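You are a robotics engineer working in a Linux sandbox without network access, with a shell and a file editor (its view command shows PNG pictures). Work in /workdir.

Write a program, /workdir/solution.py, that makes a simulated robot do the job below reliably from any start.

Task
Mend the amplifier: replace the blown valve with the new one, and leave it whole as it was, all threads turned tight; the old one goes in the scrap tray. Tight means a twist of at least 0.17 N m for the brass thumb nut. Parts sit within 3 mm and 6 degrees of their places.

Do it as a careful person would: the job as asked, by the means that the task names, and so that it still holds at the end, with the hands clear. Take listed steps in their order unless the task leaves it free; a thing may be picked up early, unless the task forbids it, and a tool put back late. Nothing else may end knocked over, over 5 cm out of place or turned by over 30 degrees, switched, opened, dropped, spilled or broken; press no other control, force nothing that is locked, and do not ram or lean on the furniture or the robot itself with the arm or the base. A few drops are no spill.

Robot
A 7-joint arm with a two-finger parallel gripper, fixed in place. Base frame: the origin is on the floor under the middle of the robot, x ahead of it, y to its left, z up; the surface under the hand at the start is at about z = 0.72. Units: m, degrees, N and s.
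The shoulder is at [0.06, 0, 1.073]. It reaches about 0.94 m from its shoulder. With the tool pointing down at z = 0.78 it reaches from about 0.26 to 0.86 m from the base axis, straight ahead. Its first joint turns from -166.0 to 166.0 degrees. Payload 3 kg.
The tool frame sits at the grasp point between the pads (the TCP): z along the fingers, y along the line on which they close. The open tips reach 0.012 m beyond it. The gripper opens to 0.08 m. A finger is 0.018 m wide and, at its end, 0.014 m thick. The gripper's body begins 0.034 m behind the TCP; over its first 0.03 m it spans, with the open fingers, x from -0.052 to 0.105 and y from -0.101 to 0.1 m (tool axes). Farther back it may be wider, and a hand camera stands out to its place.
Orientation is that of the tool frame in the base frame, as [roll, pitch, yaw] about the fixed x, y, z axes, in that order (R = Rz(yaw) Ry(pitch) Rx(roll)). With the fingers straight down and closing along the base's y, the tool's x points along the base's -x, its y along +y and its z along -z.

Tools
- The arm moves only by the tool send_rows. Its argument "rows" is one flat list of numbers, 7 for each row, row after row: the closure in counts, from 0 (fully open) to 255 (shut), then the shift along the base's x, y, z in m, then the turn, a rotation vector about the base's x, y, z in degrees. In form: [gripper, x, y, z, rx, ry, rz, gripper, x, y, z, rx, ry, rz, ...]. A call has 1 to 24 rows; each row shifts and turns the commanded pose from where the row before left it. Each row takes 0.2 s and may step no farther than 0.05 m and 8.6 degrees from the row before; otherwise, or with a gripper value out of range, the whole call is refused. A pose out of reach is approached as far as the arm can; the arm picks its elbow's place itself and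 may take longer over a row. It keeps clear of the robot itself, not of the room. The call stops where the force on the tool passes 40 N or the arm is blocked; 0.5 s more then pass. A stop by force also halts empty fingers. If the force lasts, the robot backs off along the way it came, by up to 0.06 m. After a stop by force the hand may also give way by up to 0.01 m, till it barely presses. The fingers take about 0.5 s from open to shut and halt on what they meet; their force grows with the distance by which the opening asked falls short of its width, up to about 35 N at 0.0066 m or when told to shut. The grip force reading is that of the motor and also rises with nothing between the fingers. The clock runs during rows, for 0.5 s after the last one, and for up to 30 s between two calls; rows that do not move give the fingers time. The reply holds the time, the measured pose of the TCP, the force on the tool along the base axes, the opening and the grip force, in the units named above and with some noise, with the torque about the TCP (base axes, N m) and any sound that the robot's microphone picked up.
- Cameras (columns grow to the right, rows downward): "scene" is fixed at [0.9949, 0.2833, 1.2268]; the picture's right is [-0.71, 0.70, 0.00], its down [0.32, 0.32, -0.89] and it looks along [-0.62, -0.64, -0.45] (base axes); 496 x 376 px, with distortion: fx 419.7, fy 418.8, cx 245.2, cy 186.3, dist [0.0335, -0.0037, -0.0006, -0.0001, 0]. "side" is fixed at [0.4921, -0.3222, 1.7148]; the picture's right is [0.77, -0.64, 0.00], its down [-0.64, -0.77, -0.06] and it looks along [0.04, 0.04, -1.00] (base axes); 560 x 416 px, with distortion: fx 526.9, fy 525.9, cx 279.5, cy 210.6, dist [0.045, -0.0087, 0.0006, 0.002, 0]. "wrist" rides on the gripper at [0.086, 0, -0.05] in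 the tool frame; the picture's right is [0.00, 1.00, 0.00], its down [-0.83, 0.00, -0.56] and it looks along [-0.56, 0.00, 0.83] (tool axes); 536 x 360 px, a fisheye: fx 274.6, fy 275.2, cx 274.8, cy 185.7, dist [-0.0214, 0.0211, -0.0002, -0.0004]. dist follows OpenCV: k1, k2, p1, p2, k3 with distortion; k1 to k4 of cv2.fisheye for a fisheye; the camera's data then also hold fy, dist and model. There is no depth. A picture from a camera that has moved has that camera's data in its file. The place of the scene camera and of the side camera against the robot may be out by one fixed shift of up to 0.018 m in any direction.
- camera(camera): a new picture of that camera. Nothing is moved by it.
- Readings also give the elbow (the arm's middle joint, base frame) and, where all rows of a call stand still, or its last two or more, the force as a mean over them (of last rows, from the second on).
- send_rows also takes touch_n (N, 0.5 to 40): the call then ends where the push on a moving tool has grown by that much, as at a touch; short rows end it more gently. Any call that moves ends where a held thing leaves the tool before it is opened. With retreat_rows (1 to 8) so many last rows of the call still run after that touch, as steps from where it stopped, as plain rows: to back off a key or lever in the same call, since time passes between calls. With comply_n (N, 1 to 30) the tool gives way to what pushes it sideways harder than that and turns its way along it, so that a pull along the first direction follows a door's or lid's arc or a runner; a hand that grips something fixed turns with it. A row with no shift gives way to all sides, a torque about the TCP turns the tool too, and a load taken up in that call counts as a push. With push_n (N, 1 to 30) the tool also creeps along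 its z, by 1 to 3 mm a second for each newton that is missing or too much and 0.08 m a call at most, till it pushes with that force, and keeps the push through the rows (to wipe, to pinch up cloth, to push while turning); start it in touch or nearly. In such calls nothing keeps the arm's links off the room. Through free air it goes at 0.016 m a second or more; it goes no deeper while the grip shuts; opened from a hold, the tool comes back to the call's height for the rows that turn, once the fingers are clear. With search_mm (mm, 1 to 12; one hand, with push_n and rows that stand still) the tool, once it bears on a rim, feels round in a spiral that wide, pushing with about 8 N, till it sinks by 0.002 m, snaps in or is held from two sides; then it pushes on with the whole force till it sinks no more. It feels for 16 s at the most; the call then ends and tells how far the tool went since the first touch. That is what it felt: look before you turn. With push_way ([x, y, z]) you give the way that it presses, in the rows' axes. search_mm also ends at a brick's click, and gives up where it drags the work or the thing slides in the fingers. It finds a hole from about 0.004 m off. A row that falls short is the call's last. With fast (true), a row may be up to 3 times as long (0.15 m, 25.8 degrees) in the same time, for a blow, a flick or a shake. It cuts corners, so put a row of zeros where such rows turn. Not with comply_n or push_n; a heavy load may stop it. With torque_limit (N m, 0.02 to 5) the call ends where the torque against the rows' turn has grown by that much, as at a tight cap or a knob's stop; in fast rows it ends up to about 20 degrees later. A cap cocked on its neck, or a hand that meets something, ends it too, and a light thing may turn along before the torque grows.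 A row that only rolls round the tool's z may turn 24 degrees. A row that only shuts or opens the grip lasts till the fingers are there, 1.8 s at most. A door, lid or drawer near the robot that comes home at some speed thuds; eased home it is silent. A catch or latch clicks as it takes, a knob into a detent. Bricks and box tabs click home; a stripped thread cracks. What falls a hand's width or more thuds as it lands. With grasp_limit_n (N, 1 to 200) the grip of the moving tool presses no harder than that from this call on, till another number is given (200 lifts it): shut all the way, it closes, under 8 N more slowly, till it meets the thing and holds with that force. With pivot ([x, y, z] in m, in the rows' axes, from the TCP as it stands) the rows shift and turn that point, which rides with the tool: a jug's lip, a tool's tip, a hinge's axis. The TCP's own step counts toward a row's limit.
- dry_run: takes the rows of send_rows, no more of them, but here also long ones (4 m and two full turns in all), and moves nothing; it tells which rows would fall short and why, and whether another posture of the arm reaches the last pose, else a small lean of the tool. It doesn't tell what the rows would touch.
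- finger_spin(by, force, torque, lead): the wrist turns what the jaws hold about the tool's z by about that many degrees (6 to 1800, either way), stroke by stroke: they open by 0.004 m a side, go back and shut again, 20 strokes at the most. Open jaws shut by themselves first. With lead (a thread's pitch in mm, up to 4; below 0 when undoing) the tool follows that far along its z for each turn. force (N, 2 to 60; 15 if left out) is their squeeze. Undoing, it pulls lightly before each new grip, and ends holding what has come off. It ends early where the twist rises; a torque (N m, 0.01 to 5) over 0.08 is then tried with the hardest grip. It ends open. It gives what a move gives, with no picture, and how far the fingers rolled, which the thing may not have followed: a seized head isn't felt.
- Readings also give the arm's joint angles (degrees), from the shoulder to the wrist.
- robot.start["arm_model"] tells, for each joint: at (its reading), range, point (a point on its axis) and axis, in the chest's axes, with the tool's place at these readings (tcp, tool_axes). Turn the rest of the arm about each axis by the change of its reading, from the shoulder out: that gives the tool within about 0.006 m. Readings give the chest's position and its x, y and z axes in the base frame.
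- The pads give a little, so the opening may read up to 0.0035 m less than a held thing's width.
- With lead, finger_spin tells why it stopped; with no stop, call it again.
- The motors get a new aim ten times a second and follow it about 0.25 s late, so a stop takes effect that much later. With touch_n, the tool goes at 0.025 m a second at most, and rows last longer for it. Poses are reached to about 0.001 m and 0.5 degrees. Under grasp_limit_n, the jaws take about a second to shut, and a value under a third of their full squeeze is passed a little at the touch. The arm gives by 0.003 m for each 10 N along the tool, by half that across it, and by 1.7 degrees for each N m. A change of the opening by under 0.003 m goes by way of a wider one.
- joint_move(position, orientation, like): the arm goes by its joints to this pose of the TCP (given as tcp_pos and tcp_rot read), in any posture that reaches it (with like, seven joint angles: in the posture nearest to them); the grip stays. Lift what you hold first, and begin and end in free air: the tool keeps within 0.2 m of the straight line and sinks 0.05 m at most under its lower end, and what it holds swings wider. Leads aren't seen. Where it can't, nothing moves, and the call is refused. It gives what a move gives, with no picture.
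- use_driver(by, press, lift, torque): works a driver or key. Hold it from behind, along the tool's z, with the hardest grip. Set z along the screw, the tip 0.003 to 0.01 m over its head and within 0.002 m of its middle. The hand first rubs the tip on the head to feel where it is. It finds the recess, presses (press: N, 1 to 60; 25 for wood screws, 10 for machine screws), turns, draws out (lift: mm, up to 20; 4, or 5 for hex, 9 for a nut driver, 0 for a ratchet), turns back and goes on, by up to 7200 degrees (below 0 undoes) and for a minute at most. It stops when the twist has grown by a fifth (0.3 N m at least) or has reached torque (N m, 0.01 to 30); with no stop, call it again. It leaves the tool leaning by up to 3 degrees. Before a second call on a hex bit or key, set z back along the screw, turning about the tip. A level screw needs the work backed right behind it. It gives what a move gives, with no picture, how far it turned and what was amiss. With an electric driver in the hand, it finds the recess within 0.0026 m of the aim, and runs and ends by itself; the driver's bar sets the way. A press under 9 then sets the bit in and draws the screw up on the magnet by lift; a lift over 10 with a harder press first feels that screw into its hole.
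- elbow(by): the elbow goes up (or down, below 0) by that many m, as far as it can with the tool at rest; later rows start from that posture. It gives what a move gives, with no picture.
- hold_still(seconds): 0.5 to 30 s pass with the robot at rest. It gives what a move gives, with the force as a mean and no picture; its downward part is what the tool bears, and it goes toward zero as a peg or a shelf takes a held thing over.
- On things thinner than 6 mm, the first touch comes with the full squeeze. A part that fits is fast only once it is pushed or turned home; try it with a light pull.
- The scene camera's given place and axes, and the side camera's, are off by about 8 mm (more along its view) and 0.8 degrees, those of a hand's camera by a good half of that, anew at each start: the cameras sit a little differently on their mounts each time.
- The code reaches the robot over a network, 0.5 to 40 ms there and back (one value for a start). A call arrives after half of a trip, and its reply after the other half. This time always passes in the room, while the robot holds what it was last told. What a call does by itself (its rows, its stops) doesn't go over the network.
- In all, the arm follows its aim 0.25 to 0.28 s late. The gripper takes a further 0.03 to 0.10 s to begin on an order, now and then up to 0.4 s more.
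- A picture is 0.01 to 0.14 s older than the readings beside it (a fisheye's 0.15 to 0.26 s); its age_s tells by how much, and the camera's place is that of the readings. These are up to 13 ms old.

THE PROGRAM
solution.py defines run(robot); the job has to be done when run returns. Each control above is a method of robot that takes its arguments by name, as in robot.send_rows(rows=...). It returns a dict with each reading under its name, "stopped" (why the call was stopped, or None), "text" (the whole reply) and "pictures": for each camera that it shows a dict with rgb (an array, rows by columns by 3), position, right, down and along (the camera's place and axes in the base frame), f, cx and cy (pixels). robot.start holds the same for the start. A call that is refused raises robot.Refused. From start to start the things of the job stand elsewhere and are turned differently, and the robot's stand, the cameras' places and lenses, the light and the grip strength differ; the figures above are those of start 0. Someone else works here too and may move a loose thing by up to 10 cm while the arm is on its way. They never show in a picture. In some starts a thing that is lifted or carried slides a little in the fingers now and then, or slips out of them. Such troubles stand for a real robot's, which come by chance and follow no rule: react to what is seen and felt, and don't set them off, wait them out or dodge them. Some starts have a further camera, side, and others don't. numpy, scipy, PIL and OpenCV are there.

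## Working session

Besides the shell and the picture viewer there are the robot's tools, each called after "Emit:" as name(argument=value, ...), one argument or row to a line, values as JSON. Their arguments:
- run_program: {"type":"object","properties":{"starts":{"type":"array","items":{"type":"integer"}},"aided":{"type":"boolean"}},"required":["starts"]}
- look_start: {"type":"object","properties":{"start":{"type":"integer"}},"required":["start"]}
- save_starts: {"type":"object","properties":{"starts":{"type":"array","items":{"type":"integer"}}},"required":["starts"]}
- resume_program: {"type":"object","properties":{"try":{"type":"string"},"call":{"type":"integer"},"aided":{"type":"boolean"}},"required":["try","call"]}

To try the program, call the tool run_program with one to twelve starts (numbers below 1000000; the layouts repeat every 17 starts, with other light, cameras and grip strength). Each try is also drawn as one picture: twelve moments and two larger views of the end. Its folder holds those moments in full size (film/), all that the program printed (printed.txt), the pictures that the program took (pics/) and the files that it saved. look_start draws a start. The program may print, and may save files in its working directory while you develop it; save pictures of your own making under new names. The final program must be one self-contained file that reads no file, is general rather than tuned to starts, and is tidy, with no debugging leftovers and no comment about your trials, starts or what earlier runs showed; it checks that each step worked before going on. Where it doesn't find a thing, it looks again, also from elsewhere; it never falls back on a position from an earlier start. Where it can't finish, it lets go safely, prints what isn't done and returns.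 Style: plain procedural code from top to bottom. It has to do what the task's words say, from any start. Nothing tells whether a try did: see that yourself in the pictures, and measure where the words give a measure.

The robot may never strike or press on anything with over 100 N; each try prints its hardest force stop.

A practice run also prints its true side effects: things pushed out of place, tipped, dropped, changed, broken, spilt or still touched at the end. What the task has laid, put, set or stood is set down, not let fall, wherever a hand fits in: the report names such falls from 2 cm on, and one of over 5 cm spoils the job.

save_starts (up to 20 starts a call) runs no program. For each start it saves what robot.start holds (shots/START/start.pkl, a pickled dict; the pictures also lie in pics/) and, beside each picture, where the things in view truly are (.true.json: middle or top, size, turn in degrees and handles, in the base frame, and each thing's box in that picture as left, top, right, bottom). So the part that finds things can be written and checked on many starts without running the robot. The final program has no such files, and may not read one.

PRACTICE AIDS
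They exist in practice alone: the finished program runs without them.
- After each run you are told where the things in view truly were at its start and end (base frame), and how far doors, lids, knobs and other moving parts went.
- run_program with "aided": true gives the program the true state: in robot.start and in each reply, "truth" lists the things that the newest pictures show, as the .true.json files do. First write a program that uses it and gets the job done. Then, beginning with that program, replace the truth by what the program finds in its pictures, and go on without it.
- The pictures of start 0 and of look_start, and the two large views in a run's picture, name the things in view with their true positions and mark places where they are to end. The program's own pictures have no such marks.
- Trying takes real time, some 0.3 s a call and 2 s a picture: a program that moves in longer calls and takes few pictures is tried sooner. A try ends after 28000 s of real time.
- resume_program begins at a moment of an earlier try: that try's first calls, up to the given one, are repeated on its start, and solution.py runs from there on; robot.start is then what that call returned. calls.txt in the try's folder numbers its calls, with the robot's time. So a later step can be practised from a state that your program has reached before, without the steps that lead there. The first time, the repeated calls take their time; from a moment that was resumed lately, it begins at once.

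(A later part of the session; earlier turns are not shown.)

Emit:
run_program(
  starts=[18,19,37,21,23,41,42,43],
  aided=true,
)

```text
start 18: the program ran to its end; ended at 394 s after 265 calls; force stops 0; side effects: none; picture: runs/039_start18/film.png
truly, at the start (base frame, m): practice amplifier middle [0.491, 0.389, 0.775], turned 2.0 degrees; valve cage middle [0.492, 0.359, 0.812], turned 2.0 degrees; tall output valve middle [0.496, 0.359, 0.807], turned 2.0 degrees; tall output valve middle [0.536, 0.36, 0.807], turned 2.0 degrees; new valve middle [0.721, 0.44, 0.748], turned 66.0 degrees; valve shield middle [0.448, 0.357, 0.799], turned 2.0 degrees; brass thumb nut middle [0.387, 0.355, 0.777], turned 2.0 degrees; brass thumb nut middle [0.598, 0.362, 0.777], turned 2.0 degrees; blown valve middle [0.448, 0.357, 0.797], turned 2.0 degrees; scrap tray top [0.766, 0.297, 0.724], turned -30.0 degrees
truly, at the end (base frame, m): practice amplifier middle [0.491, 0.388, 0.775], turned 2.0 degrees; valve cage middle [0.203, 0.449, 0.764], turned 137.0 degrees; tall output valve middle [0.496, 0.358, 0.807], turned 2.0 degrees; tall output valve middle [0.536, 0.359, 0.807], turned 2.0 degrees; new valve middle [0.721, 0.44, 0.748], turned 66.0 degrees; valve shield middle [0.604, 0.109, 0.751], turned 2.0 degrees; brass thumb nut middle [0.483, 0.228, 0.727], turned 130.0 degrees; brass thumb nut middle [0.542, 0.169, 0.727], turned -26.0 degrees; blown valve middle [0.767, 0.298, 0.752], turned 53.0 degrees; scrap tray top [0.766, 0.297, 0.724], turned -30.0 degrees; scrap tray middle [0.766, 0.297, 0.734], turned -30.0 degrees; boom microphone middle [0.849, 0.467, 1.007], turned 135.0 degrees; spare valve holder middle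 [0.369, 0.598, 0.733], turned -42.0 degrees
Trouble: there is no room for the hand at the new valve.
Trouble: there is no room for the hand at the new valve.
Trouble: there is no room for the hand at the new valve.
Trouble: there is no room for the hand at the new valve.
Trouble: there is no room for the hand at the new valve.
Not done: put in the new valve, put on the shield, put on the cage, do up the left nut, do up the right nut.

start 19: the program ran to its end; ended at 880 s after 606 calls; force stops 0; side effects: none; picture: runs/039_start19/film.png
truly, at the start (base frame, m): practice amplifier middle [0.643, 0.285, 0.775], turned -87.0 degrees; valve cage middle [0.614, 0.284, 0.812], turned -87.0 degrees; tall output valve middle [0.614, 0.28, 0.807], turned -87.0 degrees; tall output valve middle [0.616, 0.24, 0.807], turned -87.0 degrees; new valve middle [0.512, 0.535, 0.748], turned -131.0 degrees; valve shield middle [0.611, 0.328, 0.799], turned -87.0 degrees; brass thumb nut middle [0.607, 0.389, 0.777], turned -87.0 degrees; brass thumb nut middle [0.62, 0.178, 0.777], turned -87.0 degrees; scrap tray top [0.856, 0.124, 0.724], turned -31.0 degrees; spare valve holder middle [0.426, 0.438, 0.733], turned -16.0 degrees
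truly, at the end (base frame, m): practice amplifier middle [0.642, 0.285, 0.775], turned -87.0 degrees; valve cage middle [0.612, 0.283, 0.812], turned -87.0 degrees; tall output valve middle [0.612, 0.279, 0.807], turned -87.0 degrees; tall output valve middle [0.615, 0.24, 0.807], turned -87.0 degrees; new valve middle [0.61, 0.327, 0.797], turned 171.0 degrees; valve shield middle [0.61, 0.327, 0.799], turned -88.0 degrees; brass thumb nut middle [0.606, 0.389, 0.777], turned -111.0 degrees; brass thumb nut middle [0.618, 0.178, 0.777], turned 5.0 degrees; blown valve middle [0.836, 0.12, 0.752], turned 24.0 degrees; scrap tray top [0.856, 0.124, 0.724], turned -31.0 degrees; scrap tray middle [0.856, 0.124, 0.734], turned -31.0 degrees; spare valve holder middle [0.426, 0.438, 0.733], turned -16.0 degrees; boom microphone middle [0.919, 0.325, 1.007], turned 135.0 degrees; pedal leaflet middle [0.901, 0.519, 0.853], turned -45.0 degrees
Trouble: the amplifier is not where it was.
The amplifier is mended.

start 37: the program ran to its end; ended at 844 s after 696 calls; force stops 0; side effects: none; picture: runs/039_start37/film.png
truly, at the start (base frame, m): practice amplifier middle [0.578, 0.512, 0.775], turned -58.0 degrees; valve cage middle [0.552, 0.496, 0.812], turned -58.0 degrees; tall output valve middle [0.554, 0.493, 0.807], turned -58.0 degrees; tall output valve middle [0.575, 0.459, 0.807], turned -58.0 degrees; new valve middle [0.381, 0.616, 0.748], turned 160.0 degrees; valve shield middle [0.529, 0.534, 0.799], turned -58.0 degrees; brass thumb nut middle [0.497, 0.587, 0.777], turned -58.0 degrees; brass thumb nut middle [0.608, 0.406, 0.777], turned -58.0 degrees; blown valve middle [0.529, 0.534, 0.797], turned -58.0 degrees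; scrap tray top [0.706, 0.271, 0.724], turned -51.0 degrees; scrap tray middle [0.706, 0.271, 0.734], turned -51.0 degrees
truly, at the end (base frame, m): practice amplifier middle [0.577, 0.512, 0.775], turned -58.0 degrees; valve cage middle [0.466, 0.232, 0.764], turned -13.0 degrees; tall output valve middle [0.554, 0.493, 0.807], turned -58.0 degrees; tall output valve middle [0.575, 0.459, 0.807], turned -58.0 degrees; new valve middle [0.529, 0.534, 0.797], turned 131.0 degrees; valve shield middle [0.529, 0.534, 0.799], turned -60.0 degrees; brass thumb nut middle [0.463, 0.388, 0.727], turned -8.0 degrees; brass thumb nut middle [0.383, 0.348, 0.727], turned -118.0 degrees; blown valve middle [0.71, 0.274, 0.752], turned -7.0 degrees; scrap tray top [0.706, 0.271, 0.724], turned -51.0 degrees; scrap tray middle [0.706, 0.271, 0.734], turned -51.0 degrees; boom microphone middle [0.778, 0.467, 1.007], turned 135.0 degrees
Trouble: the cage is not where it was.
Trouble: the cage was not found.
Trouble: the cage was not found.
Trouble: the cage was not found.
Trouble: the cage was not found.
Not done: put on the cage, do up the left nut, do up the right nut.

start 21: the program ran to its end; ended at 947 s after 674 calls; force stops 0; side effects: none; picture: runs/039_start21/film.png
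truly, at the start (base frame, m): practice amplifier middle [0.684, 0.334, 0.775], turned -86.0 degrees; valve cage middle [0.654, 0.332, 0.812], turned -86.0 degrees; tall output valve middle [0.654, 0.328, 0.807], turned -86.0 degrees; tall output valve middle [0.657, 0.289, 0.807], turned -86.0 degrees; new valve middle [0.486, 0.496, 0.756], turned -24.0 degrees; valve shield middle [0.651, 0.376, 0.799], turned -86.0 degrees; brass thumb nut middle [0.647, 0.438, 0.777], turned -86.0 degrees; brass thumb nut middle [0.661, 0.227, 0.777], turned -86.0 degrees; blown valve middle [0.651, 0.376, 0.797], turned -86.0 degrees; scrap tray top [0.851, 0.13, 0.724], turned -67.0 degrees
truly, at the end (base frame, m): practice amplifier middle [0.682, 0.333, 0.775], turned -86.0 degrees; valve cage middle [0.653, 0.33, 0.812], turned -86.0 degrees; tall output valve middle [0.652, 0.327, 0.807], turned -86.0 degrees; tall output valve middle [0.655, 0.287, 0.807], turned -86.0 degrees; new valve middle [0.65, 0.375, 0.797], turned -50.0 degrees; valve shield middle [0.649, 0.375, 0.799], turned -88.0 degrees; brass thumb nut middle [0.646, 0.437, 0.777], turned 179.0 degrees; brass thumb nut middle [0.659, 0.225, 0.777], turned 116.0 degrees; blown valve middle [0.839, 0.123, 0.752], turned -21.0 degrees; scrap tray top [0.851, 0.13, 0.724], turned -67.0 degrees; scrap tray middle [0.851, 0.13, 0.734], turned -67.0 degrees; boom microphone middle [0.955, 0.361, 1.007], turned 135.0 degrees; spare valve holder middle [0.456, 0.524, 0.733], turned -68.0 degrees; pedal leaflet middle [0.936, 0.554, 0.853], turned -45.0 degrees
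The amplifier is mended.

start 23: the program ran to its end; ended at 884 s after 628 calls; force stops 0; side effects: none; picture: runs/039_start23/film.png
truly, at the start (base frame, m): practice amplifier middle [0.667, 0.267, 0.775], turned -46.0 degrees; valve cage middle [0.646, 0.246, 0.812], turned -46.0 degrees; tall output valve middle [0.649, 0.243, 0.807], turned -46.0 degrees; tall output valve middle [0.677, 0.215, 0.807], turned -46.0 degrees; new valve middle [0.535, 0.415, 0.748], turned 79.0 degrees; valve shield middle [0.615, 0.278, 0.799], turned -46.0 degrees; brass thumb nut middle [0.572, 0.322, 0.777], turned -46.0 degrees; brass thumb nut middle [0.72, 0.17, 0.777], turned -46.0 degrees; blown valve middle [0.615, 0.278, 0.797], turned -46.0 degrees; scrap tray top [0.871, 0.094, 0.724], turned -43.0 degrees; spare valve holder middle [0.468, 0.468, 0.733], turned -35.0 degrees
truly, at the end (base frame, m): practice amplifier middle [0.666, 0.266, 0.775], turned -46.0 degrees; valve cage middle [0.645, 0.244, 0.812], turned -46.0 degrees; tall output valve middle [0.647, 0.242, 0.807], turned -46.0 degrees; tall output valve middle [0.675, 0.213, 0.807], turned -46.0 degrees; new valve middle [0.615, 0.276, 0.797], turned 64.0 degrees; valve shield middle [0.614, 0.276, 0.799], turned -45.0 degrees; brass thumb nut middle [0.57, 0.32, 0.777], turned 141.0 degrees; brass thumb nut middle [0.719, 0.169, 0.777], turned -131.0 degrees; blown valve middle [0.841, 0.105, 0.752], turned -22.0 degrees; scrap tray top [0.871, 0.094, 0.724], turned -43.0 degrees; scrap tray middle [0.871, 0.094, 0.734], turned -43.0 degrees; boom microphone middle [0.955, 0.29, 1.007], turned 135.0 degrees; pedal leaflet middle [0.936, 0.483, 0.853], turned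 -45.0 degrees; spare valve holder middle [0.468, 0.468, 0.733], turned -35.0 degrees
The amplifier is mended.

start 41: the program ran to its end; ended at 900 s after 634 calls; force stops 0; side effects: none; picture: runs/039_start41/film.png
truly, at the start (base frame, m): practice amplifier middle [0.719, -0.107, 0.775], turned -106.0 degrees; valve cage middle [0.69, -0.099, 0.812], turned -106.0 degrees; tall output valve middle [0.689, -0.103, 0.807], turned -106.0 degrees; tall output valve middle [0.678, -0.142, 0.807], turned -106.0 degrees; new valve middle [0.581, 0.189, 0.731], turned -176.0 degrees; valve shield middle [0.702, -0.057, 0.799], turned -106.0 degrees; brass thumb nut middle [0.718, 0.003, 0.777], turned -106.0 degrees; brass thumb nut middle [0.661, -0.201, 0.777], turned -106.0 degrees; blown valve middle [0.702, -0.057, 0.797], turned -106.0 degrees; scrap tray top [0.663, -0.347, 0.724], turned -84.0 degrees; boom microphone middle [0.83, -0.32, 1.007], turned 90.0 degrees
truly, at the end (base frame, m): practice amplifier middle [0.718, -0.107, 0.775], turned -106.0 degrees; valve cage middle [0.689, -0.1, 0.812], turned -106.0 degrees; tall output valve middle [0.688, -0.103, 0.807], turned -106.0 degrees; tall output valve middle [0.677, -0.142, 0.807], turned -106.0 degrees; new valve middle [0.701, -0.057, 0.797], turned -34.0 degrees; valve shield middle [0.701, -0.057, 0.799], turned -107.0 degrees; brass thumb nut middle [0.718, 0.003, 0.777], turned 118.0 degrees; brass thumb nut middle [0.66, -0.201, 0.777], turned 98.0 degrees; blown valve middle [0.665, -0.349, 0.752], turned -59.0 degrees; scrap tray top [0.663, -0.347, 0.724], turned -84.0 degrees; scrap tray middle [0.663, -0.347, 0.734], turned -84.0 degrees;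 boom microphone middle [0.83, -0.32, 1.007], turned 90.0 degrees; pedal leaflet middle [0.954, -0.17, 0.853], turned -90.0 degrees; spare valve holder middle [0.61, 0.107, 0.733], turned -87.0 degrees
The amplifier is mended.

start 42: the program ran to its end; ended at 836 s after 581 calls; force stops 0; side effects: none; picture: runs/039_start42/film.png
truly, at the start (base frame, m): practice amplifier middle [0.663, -0.173, 0.775], turned -134.0 degrees; valve cage middle [0.641, -0.152, 0.812], turned -134.0 degrees; tall output valve middle [0.639, -0.155, 0.807], turned -134.0 degrees; tall output valve middle [0.611, -0.184, 0.807], turned -134.0 degrees; new valve middle [0.677, 0.071, 0.748], turned -116.0 degrees; valve shield middle [0.672, -0.121, 0.799], turned -134.0 degrees; brass thumb nut middle [0.715, -0.076, 0.777], turned -134.0 degrees; brass thumb nut middle [0.568, -0.228, 0.777], turned -134.0 degrees; blown valve middle [0.672, -0.121, 0.797], turned -134.0 degrees; scrap tray top [0.672, -0.457, 0.724], turned 57.0 degrees
truly, at the end (base frame, m): practice amplifier middle [0.662, -0.172, 0.775], turned -134.0 degrees; valve cage middle [0.641, -0.15, 0.812], turned -134.0 degrees; tall output valve middle [0.638, -0.154, 0.807], turned -134.0 degrees; tall output valve middle [0.61, -0.183, 0.807], turned -134.0 degrees; new valve middle [0.672, -0.119, 0.797], turned 139.0 degrees; valve shield middle [0.671, -0.12, 0.799], turned -136.0 degrees; brass thumb nut middle [0.715, -0.076, 0.777], turned -82.0 degrees; brass thumb nut middle [0.566, -0.227, 0.777], turned -114.0 degrees; blown valve middle [0.674, -0.457, 0.752], turned -67.0 degrees; scrap tray top [0.672, -0.457, 0.724], turned 57.0 degrees; scrap tray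 middle [0.672, -0.457, 0.734], turned 57.0 degrees; spare valve holder middle [0.6, 0.053, 0.733], turned -95.0 degrees; boom microphone middle [0.83, -0.42, 1.007], turned 90.0 degrees; pedal leaflet middle [0.954, -0.27, 0.853], turned -90.0 degrees
Trouble: the fingers did not close on the right nut.
The amplifier is mended.

start 43: the program ran to its end; ended at 665 s after 480 calls; force stops 0; side effects: none; picture: runs/039_start43/film.png
truly, at the start (base frame, m): practice amplifier middle [0.618, -0.224, 0.775], turned -100.0 degrees; valve cage middle [0.589, -0.219, 0.812], turned -100.0 degrees; tall output valve middle [0.588, -0.223, 0.807], turned -100.0 degrees; tall output valve middle [0.581, -0.263, 0.807], turned -100.0 degrees; new valve middle [0.423, -0.04, 0.748], turned -165.0 degrees; valve shield middle [0.596, -0.176, 0.799], turned -100.0 degrees; brass thumb nut middle [0.607, -0.115, 0.777], turned -100.0 degrees; brass thumb nut middle [0.57, -0.324, 0.777], turned -100.0 degrees; blown valve middle [0.596, -0.176, 0.797], turned -100.0 degrees; scrap tray top [0.574, -0.462, 0.724], turned -107.0 degrees; spare valve holder middle [0.598, 0.113, 0.733], turned -69.0 degrees
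truly, at the end (base frame, m): practice amplifier middle [0.617, -0.224, 0.775], turned -100.0 degrees; valve cage middle [0.587, -0.219, 0.812], turned -100.0 degrees; tall output valve middle [0.587, -0.223, 0.807], turned -100.0 degrees; tall output valve middle [0.58, -0.263, 0.807], turned -100.0 degrees; new valve middle [0.595, -0.176, 0.797], turned 122.0 degrees; valve shield middle [0.595, -0.176, 0.799], turned -100.0 degrees; brass thumb nut middle [0.483, -0.327, 0.727], turned 126.0 degrees; brass thumb nut middle [0.378, -0.329, 0.727], turned -161.0 degrees; blown valve middle [0.576, -0.464, 0.752], turned -72.0 degrees; scrap tray top [0.574, -0.462, 0.724], turned -107.0 degrees; scrap tray middle [0.574, -0.462, 0.734], turned -107.0 degrees; boom microphone middle [0.78, -0.37, 1.007], turned 90.0 degrees; pedal leaflet middle [0.904, -0.22, 0.853], turned -90.0 degrees
Trouble: the cage did not come up with the hand.
Trouble: the hand was stopped on its way.
Trouble: the left nut is not where it was.
Trouble: the left nut is not where it was.
Trouble: the left nut is not where it was.
Trouble: the left nut is not where it was.
Not done: do up the left nut, do up the right nut.
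```

```bash
cd /workdir; wc -l src/*.py; ls runs | tail -20
```

```text
   66 src/a_head.py
  292 src/b_motion.py
  106 src/c_camera.py
  240 src/d_fit.py
  154 src/e_find.py
  256 src/f_handle.py
  221 src/g_steps.py
 1335 total
036_start35
036_start36
036_start38
036_start40
036_start42
036_start45
036_start46
037_start16
037_start22
037_start28
037_start32
038_start16
039_start18
039_start19
039_start21
039_start23
039_start37
039_start41
039_start42
039_start43
```

```bash
cd /workdir; cat src/a_head.py src/b_motion.py
```

```text
"""Replace the blown valve of the amplifier and close the amplifier again."""

from collections import Counter

import cv2
import numpy as np
from scipy import ndimage, optimize
from scipy.spatial.transform import Rotation

SHOULDER = np.array([0.06, 0.0, 1.073])
LENS = np.array([0.086, 0.0, -0.05])
GAZE = np.array([-0.562, 0.0, 0.827])
UP = np.array([0.0, 0.0, 1.0])
TABLE = 0.72

# The amplifier's frame lies on the table under the cage: x along the cage, y to the back.
DECK = 0.048
SOCKET = -0.044
SEATS = {"left nut": np.array([-0.106, 0.0, DECK + 0.002]), "right nut": np.array([0.106, 0.0, DECK + 0.002]),
         "cage": np.array([0.0, 0.0, DECK]), "shield": np.array([SOCKET, 0.0, DECK]),
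         "blown valve": np.array([SOCKET, 0.0, DECK + 0.001]), "new valve": np.array([SOCKET, 0.0, DECK + 0.001])}

# Solids are rounded upright blocks: middle x and y, half sizes x and y, corner radius, bottom, top.
SOLIDS = {
    "amplifier": [(0.0, 0.036, 0.13, 0.074, 0.0, 0.0, DECK),
                  (0.04, -0.045, 0.035, 0.007, 0.0, 0.012, 0.036),
                  (-0.062, 0.078, 0.037, 0.016, 0.0, DECK, 0.112),
                  (-0.062, 0.078, 0.028, 0.028, 0.0, DECK, 0.10),
                  (0.032, 0.078, 0.028, 0.016, 0.0, DECK, 0.098),
                  (0.032, 0.078, 0.02, 0.026, 0.0, DECK, 0.09),
                  (0.1, 0.08, 0.0, 0.0, 0.015, DECK, 0.103),
                  (0.004, 0.0, 0.0, 0.0, 0.011, DECK, 0.122),
                  (0.044, 0.0, 0.0, 0.0, 0.011, DECK, 0.122),
                  (SOCKET, 0.0, 0.0, 0.0, 0.013, DECK, 0.064),
                  (-0.106, 0.0, 0.0, 0.0, 0.003, DECK, 0.064),
                  (0.106, 0.0, 0.0, 0.0, 0.003, DECK, 0.064)],
    "cage": [(0.0, 0.0, 0.066, 0.026, 0.0, 0.0, 0.088), (0.0, 0.0, 0.12, 0.014, 0.0, 0.0, 0.002)],
    "shield": [(0.0, 0.0, 0.0, 0.0, 0.015, 0.0, 0.062)],
    "valve": [(0.0, 0.0, 0.0, 0.0, 0.011, 0.0, 0.056)],
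    "nut": [(0.0, 0.0, 0.0, 0.0, 0.012, 0.0, 0.014)],
    "tray": [(0.0, 0.0, 0.065, 0.05, 0.0, 0.0, 0.004),
             (0.0, 0.048, 0.065, 0.002, 0.0, 0.0, 0.028), (0.0, -0.048, 0.065, 0.002, 0.0, 0.0, 0.028),
             (0.063, 0.0, 0.002, 0.05, 0.0, 0.0, 0.028), (-0.063, 0.0, 0.002, 0.05, 0.0, 0.0, 0.028)],
    "holder": [(0.0, 0.0, 0.04, 0.04, 0.0, 0.0, 0.008), (0.0, 0.0, 0.023, 0.023, 0.0, 0.0, 0.026)],
}

# For each kind of part: the height of the grip, the width there, the opening beforehand, the squeeze, the lift that frees it.
GRIPS = {"nut": (0.017, 0.0235, 0.04, 200.0, 0.035), "cage": (0.072, 0.052, 0.08, 200.0, 0.095),
         "shield": (0.049, 0.0297, 0.05, 200.0, 0.07), "valve": (0.044, 0.0212, 0.044, 15.0, 0.04)}

# How high a part catches when it misses its seat, and how high a nut stands when it is free of its thread.
RIM = 0.016
THREAD = 0.0065

# Half the length of a pad's stroke along a nut, and how far a leaning pad's middle is from the TCP at the nut's height.
STROKE = 0.0085
PAD_MIDDLE = 0.0023

state = {}
world = {}


class Trouble(Exception):
    """A step did not work."""


# ---------------------------------------------------------------- geometry

def wrap(angle, around=0.0):
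    return (angle - around + 180.0) % 360.0 - 180.0 + around


def heading(angle):
    return np.array([np.cos(np.radians(angle)), np.sin(np.radians(angle)), 0.0])


def direction(vector):
    return np.degrees(np.arctan2(vector[1], vector[0]))


def bearing(point):
    return direction(point - SHOULDER)


def at_height(point, z):
    return np.array([point[0], point[1], z])


def apart(one, other):
    return np.hypot(one[0] - other[0], one[1] - other[1])


def attitude(yaw, lean=0.0):
    """Fingers down, camera facing along yaw; the hand leans that way by lean."""
    return Rotation.from_euler("ZY", [yaw, lean + 180.0], degrees=True)


def backward(yaw, lean):
    return np.sin(np.radians(lean)) * heading(yaw) + np.cos(np.radians(lean)) * UP


def kind(name):
    return name.split()[-1]


def thing(at, yaw=0.0, lying=False):
    """A place: the middle of the underside, and the turn (if lying, the way its top points)."""
    return {"at": np.array(at, float), "yaw": float(yaw), "lying": lying}


def local(place, points):
    """Points given in the frame of a place, in the base frame."""
    axes = np.array([heading(place["yaw"]), heading(place["yaw"] + 90.0), UP])
    return place["at"] + np.asarray(points, float) @ axes


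def within(place, points):
    """Points given in the base frame, in the frame of a place."""
    axes = np.array([heading(place["yaw"]), heading(place["yaw"] + 90.0), UP])
    return (np.asarray(points) - place["at"]) @ axes.T


def on_amplifier(x, y, z):
    return local(world["amplifier"], (x, y, z))


def solids(name, place):
    if place["lying"]:
        radius, height = SOLIDS[kind(name)][0][4], SOLIDS[kind(name)][0][6]
        return np.array([(0.0, 0.0, height / 2, radius, 0.0, 0.0, 2 * radius)])
    return np.array(SOLIDS[kind(name)])


def distance_to(name, place, points):
    """How far each point is from a thing; below zero inside it."""
    inner = within(place, points)
    x, y, z = inner[..., 0:1], inner[..., 1:2], inner[..., 2:3]
    cx, cy, half_x, half_y, radius, bottom, top = solids(name, place).T
    dx, dy = np.abs(x - cx) - half_x, np.abs(y - cy) - half_y
    side = np.hypot(np.maximum(dx, 0), np.maximum(dy, 0)) + np.minimum(np.maximum(dx, dy), 0) - radius
    over = np.maximum(bottom - z, z - top)
    return (np.hypot(np.maximum(side, 0), np.maximum(over, 0)) + np.minimum(np.maximum(side, over), 0)).min(axis=-1)


def support(name, points):
    """The height at which a thing would rest over each point: on the table, or on the flat top of another."""
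    height = np.full(np.shape(points)[:-1], TABLE)
    for other, place in world.items():
        inner = within(place, points)
        for x, y, half_x, half_y, _, _, top in solids(other, place) if other != name else []:
            over = (np.abs(inner[..., 0] - x) < half_x) & (np.abs(inner[..., 1] - y) < half_y) & (min(half_x, half_y) > 0.012)
            height = np.where(over, np.maximum(height, place["at"][2] + top), height)
    return height


# ---------------------------------------------------------------- room for the hand and the arm

def loft(sections, step):
    """Points on a body given by sections (distance behind the TCP, x from, x to, y from, y to)."""
    sections = np.array(sections)
    points = []
    for back in np.linspace(sections[0, 0], sections[-1, 0], int(np.ptp(sections[:, 0]) / step) + 2):
        x0, x1, y0, y1 = (np.interp(back, sections[:, 0], sections[:, i]) for i in range(1, 5))
        xs, ys = np.linspace(x0, x1, int((x1 - x0) / step) + 2), np.linspace(y0, y1, int((y1 - y0) / step) + 2)
        points += [(x, y, -back) for x in xs for y in ys if back == sections[0, 0] or x in (x0, x1) or y in (y0, y1)]
    return np.array(points)


FINGER = loft([(-0.012, -0.009, 0.009, 0.0, 0.014), (0.008, -0.009, 0.009, 0.0, 0.016), (0.037, -0.011, 0.011, 0.0, 0.027)], 0.008)
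PALM = np.vstack([loft([(0.037, -0.018, 0.018, -0.101, 0.101), (0.07, -0.026, 0.026, -0.101, 0.101), (0.1, -0.032, 0.032, -0.098, 0.098)], 0.012),
                  loft([(0.045, -0.052, -0.02, -0.022, 0.022), (0.09, -0.052, -0.02, -0.022, 0.022)], 0.012),
                  loft([(0.043, 0.075, 0.097, -0.022, 0.022), (0.055, 0.07, 0.108, -0.022, 0.022), (0.085, 0.03, 0.11, -0.022, 0.022)], 0.012),
                  loft([(0.1, -0.045, 0.045, -0.045, 0.045), (0.2, -0.055, 0.055, -0.055, 0.055)], 0.025)])


def clearance(point, yaw, lean, width, skip=(), load=None, above=0.0):
    """The least gap between the things on the table and what is above a height of the hand and its load."""
    finger = FINGER + (0.0, width / 2, 0.0)
    parts = [PALM, finger, finger * (1.0, -1.0, 1.0)] + ([] if load is None else [load])
    turn = attitude(yaw, lean)
    points = turn.apply(np.vstack(parts)) + point
    points = points[points[:, 2] > above]
    gap = (turn.apply(PALM) + point)[:, 2].min() - TABLE
    for name, place in world.items():
        if name not in skip and apart(place["at"], point) < 0.45:
            gap = min(gap, distance_to(name, place, points).min())
    return gap


def wrist_yaw(point, yaw):
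    """The same yaw, written so that it lies in the range of the last joint."""
    return wrap(yaw, bearing(point) + 45.0)


def arm_room(point, yaw, lean):
    """About the degrees left to the nearest limit of the arm: its stretch or a wrist joint's stop."""
    back = backward(yaw, lean)
    wrist = point + 0.207 * back - SHOULDER
    along = wrist @ back
    span = np.hypot(along, np.linalg.norm(wrist - along * back) - 0.088)
    tilt = np.arctan2(back @ heading(direction(wrist)), back[2])
    rise = np.arctan2(wrist[2] + 0.088 * np.sin(tilt), np.hypot(*wrist[:2]) - 0.088 * np.cos(tilt))
    forearm = rise - np.arccos(np.clip((0.0476 + span ** 2) / (0.7856 * span), -1.0, 1.0))
    bend = 78.0 + np.degrees(forearm + tilt)
    roll = 164.0 - abs(wrap(yaw - bearing(point) - 45.0))
    return min(2000.0 * (0.716 - span), bend + 30.0, roll)


# ---------------------------------------------------------------- moving the arm

def note(reply):
    turn = Rotation.from_euler("xyz", reply["tcp_rot"], degrees=True)
    yaw = direction(turn.apply([0.0, 1.0, 0.0])) - 90.0
    back = turn.apply([0.0, 0.0, -1.0])
    tcp = np.array(reply["tcp_pos"])
    state.update(reply=reply, tcp=tcp, turn=turn, width=reply["gripper_width"], yaw=wrist_yaw(tcp, yaw),
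                 lean=np.degrees(np.arctan2(back @ heading(yaw), back[2])),
                 snapped=state.get("snapped") or "heard: snap" in reply["text"])
    return reply


def row(shift=(0.0, 0.0, 0.0), turn=(0.0, 0.0, 0.0), width=None):
    """One row; a width, once given, holds for all later rows."""
    if width is not None:
        state["closure"] = float(np.clip(255.0 * (1.0 - width / 0.08), 0.0, 255.0))
    return [state["closure"], *shift, *turn]


def flat(rows):
    return [float(value) for one in rows for value in one]


def send(rows, **options):
    """Run the rows; true if they all ran."""
    for first in range(0, len(rows), 24):
        reply = note(state["robot"].send_rows(rows=flat(rows[first:first + 24]), **options))
        if reply["stopped"] or "out of reach" in reply["text"]:
            return False
    return True


def path_rows(poses, step=0.045, swing=8.0, pause=2):
    """Rows that lead from the present pose through poses given as (point, yaw, lean), with a pause at each."""
    rows = []
    point, yaw, lean, turn = state["tcp"], state["yaw"], state["lean"], state["turn"]
    for goal, goal_yaw, goal_lean in poses:
        goal_yaw = wrist_yaw(goal, goal_yaw)
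        count = int(max(1, np.ceil(np.linalg.norm(goal - point) / step),
                        np.ceil(np.hypot(goal_yaw - yaw, goal_lean - lean) / swing)))
        askew = (turn * attitude(yaw, lean).inv()).as_rotvec()
        for part in np.arange(1, count + 1) / count:
            after = Rotation.from_rotvec(askew * (1 - part)) * attitude(yaw + part * (goal_yaw - yaw), lean + part * (goal_lean - lean))
            change = (after * turn.inv()).as_rotvec(degrees=True)
            rows.append(row((goal - point) / count, change * min(1.0, (swing + 0.5) / (np.linalg.norm(change) + 1e-9))))
            turn = after
        rows += [row()] * pause
        point, yaw, lean = goal, goal_yaw, goal_lean
    return rows


def shift_rows(by, turn=(0.0, 0.0, 0.0), step=0.045, swing=8.0):
    count = int(max(1, np.ceil(np.linalg.norm(by) / step), np.ceil(np.linalg.norm(turn) / swing)))
    return [row(np.asarray(by) / count, np.asarray(turn) / count)] * count


def shift(by, turn=(0.0, 0.0, 0.0), step=0.045, swing=8.0, **options):
    return send(shift_rows(by, turn, step, swing), **options)


def move(point, yaw, lean, step=0.045, **options):
    return send(path_rows([(point, yaw, lean)], step, pause=1), **options)


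def settle(point, yaw, lean, within=0.0005):
    """Take out what the last move left of its error."""
    for _ in range(4):
        miss = point - state["tcp"]
        angle = (attitude(yaw, lean) * state["turn"].inv()).as_rotvec(degrees=True)
        if np.linalg.norm(miss) < within and np.linalg.norm(angle) < 0.4:
            return
        gain = 1.0 if np.linalg.norm(miss) > 0.0015 else 0.7
        if not send(shift_rows(gain * miss, gain * angle) + [row()]):
            raise Trouble("the hand is held up")


def jaws(width, force=200.0):
    send([row(width=width)], grasp_limit_n=force)


def force_now():
    """The mean force on the tool at rest."""
    send([row()] * 3)
    return np.array(state["reply"].get("mean force", state["reply"]["contact_force"]))


def touch_down(depth, force=2.5):
    """Sink slowly; true if something was met."""
    return not shift((0.0, 0.0, -depth), step=0.0012, touch_n=force)


def leg_gap(start, goal, width, load):
    """The least clearance between two poses; below zero also where the arm cannot follow."""
    (point, yaw, lean), (end, end_yaw, end_lean) = start, goal
    yaw, end_yaw = wrist_yaw(point, yaw), wrist_yaw(end, end_yaw)
    count = int(max(np.linalg.norm(end - point) / 0.02, abs(end_yaw - yaw) / 10.0, abs(end_lean - lean) / 8.0)) + 1
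    poses = [(point + part * (end - point), yaw + part * (end_yaw - yaw), lean + part * (end_lean - lean))
             for part in np.arange(count + 1) / count]
    if min(arm_room(*pose) for pose in poses) < min(0.0, arm_room(*start) - 2.0):
        return -1.0
    return min(clearance(*pose, width, (), load) for pose in poses)


def ways_to(goal, load):
    """Ways to a pose, the lowest first: up, across over the loose things, and down."""
    point, yaw, lean = state["tcp"], state["yaw"], state["lean"]
    safe = TABLE + 0.09 + (0.0 if load is None else max(0.0, -attitude(*goal[1:]).apply(load)[:, 2].min() - 0.015))
    if apart(point, goal[0]) < 0.01 and abs(wrap(goal[1] - yaw)) < 3.0 and abs(goal[2] - lean) < 3.0:
        yield [goal]
    for eased in (0.0, 8.0, 16.0):
        first, last = (min(0.0, one + eased) if one < 0.0 else one for one in (lean, goal[2]))
        for height in max(min(point[2], goal[0][2]), safe) + np.arange(0.0, 0.25, 0.015):
            leave, arrive = (at_height(p, max(p[2], height)) for p in (point, goal[0]))
            inner = [p - max(0.0, apart(p, SHOULDER) - 0.62) * heading(bearing(p)) for p in (leave, arrive)]
            yield [(leave, yaw, first), (arrive, goal[1], last), goal]
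            yield [(leave, yaw, first), (inner[0], yaw, 0.0), (inner[1], goal[1], 0.0), (arrive, goal[1], last), goal]


def take_way(point, yaw, lean):
    """Go to a pose; only the first and the last leg, which are upright, may pass close to things."""
    width, load = max(state["width"], 0.08 * (1.0 - state["closure"] / 255.0)), state.get("load")
    start, goal = (state["tcp"], state["yaw"], state["lean"]), (point, yaw, lean)
    leaving, arriving = (min(0.02, clearance(*pose, width, (), load)) - 0.003 for pose in (start, goal))
    for way in ways_to(goal, load):
        needs = [leaving] + [0.02] * (len(way) - 2) + [arriving] if len(way) > 1 else [min(leaving, arriving)]
        legs = list(zip([start] + way, way))
        if any(leg_gap(*leg, width, load) < need for leg, need in zip(legs, needs)):
            continue
        way = [end for begin, end in legs if np.linalg.norm(end[0] - begin[0]) > 1e-4 or end[1:] != begin[1:]] or [goal]
        if "would fall short" in state["robot"].dry_run(rows=flat(path_rows(way, 0.3, 40.0, 0))):
            continue
        if not send(path_rows(way, 0.045 if load is None else 0.03) + [row()]):
            raise Trouble("the hand was stopped on its way")
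        return
    raise Trouble("there is no clear way for the hand")


def high_point(angle):
    return at_height(SHOULDER + 0.48 * heading(angle), 1.05)


def travel(point, yaw, lean=0.0):
    """Go to a pose; an empty hand first lets an arm that has wound itself up unwind, high over the table."""
    if abs(state["reply"]["joint angles"][2]) > 60.0 and "load" not in state:
        angle = bearing(state["tcp"])
        take_way(high_point(angle), angle, 0.0)
        reply = state["reply"]
        note(state["robot"].joint_move(position=reply["tcp_pos"], orientation=reply["tcp_rot"], like=[angle, -10, 0, 125, 0, 60, -45]))
    take_way(point, yaw, lean)
```

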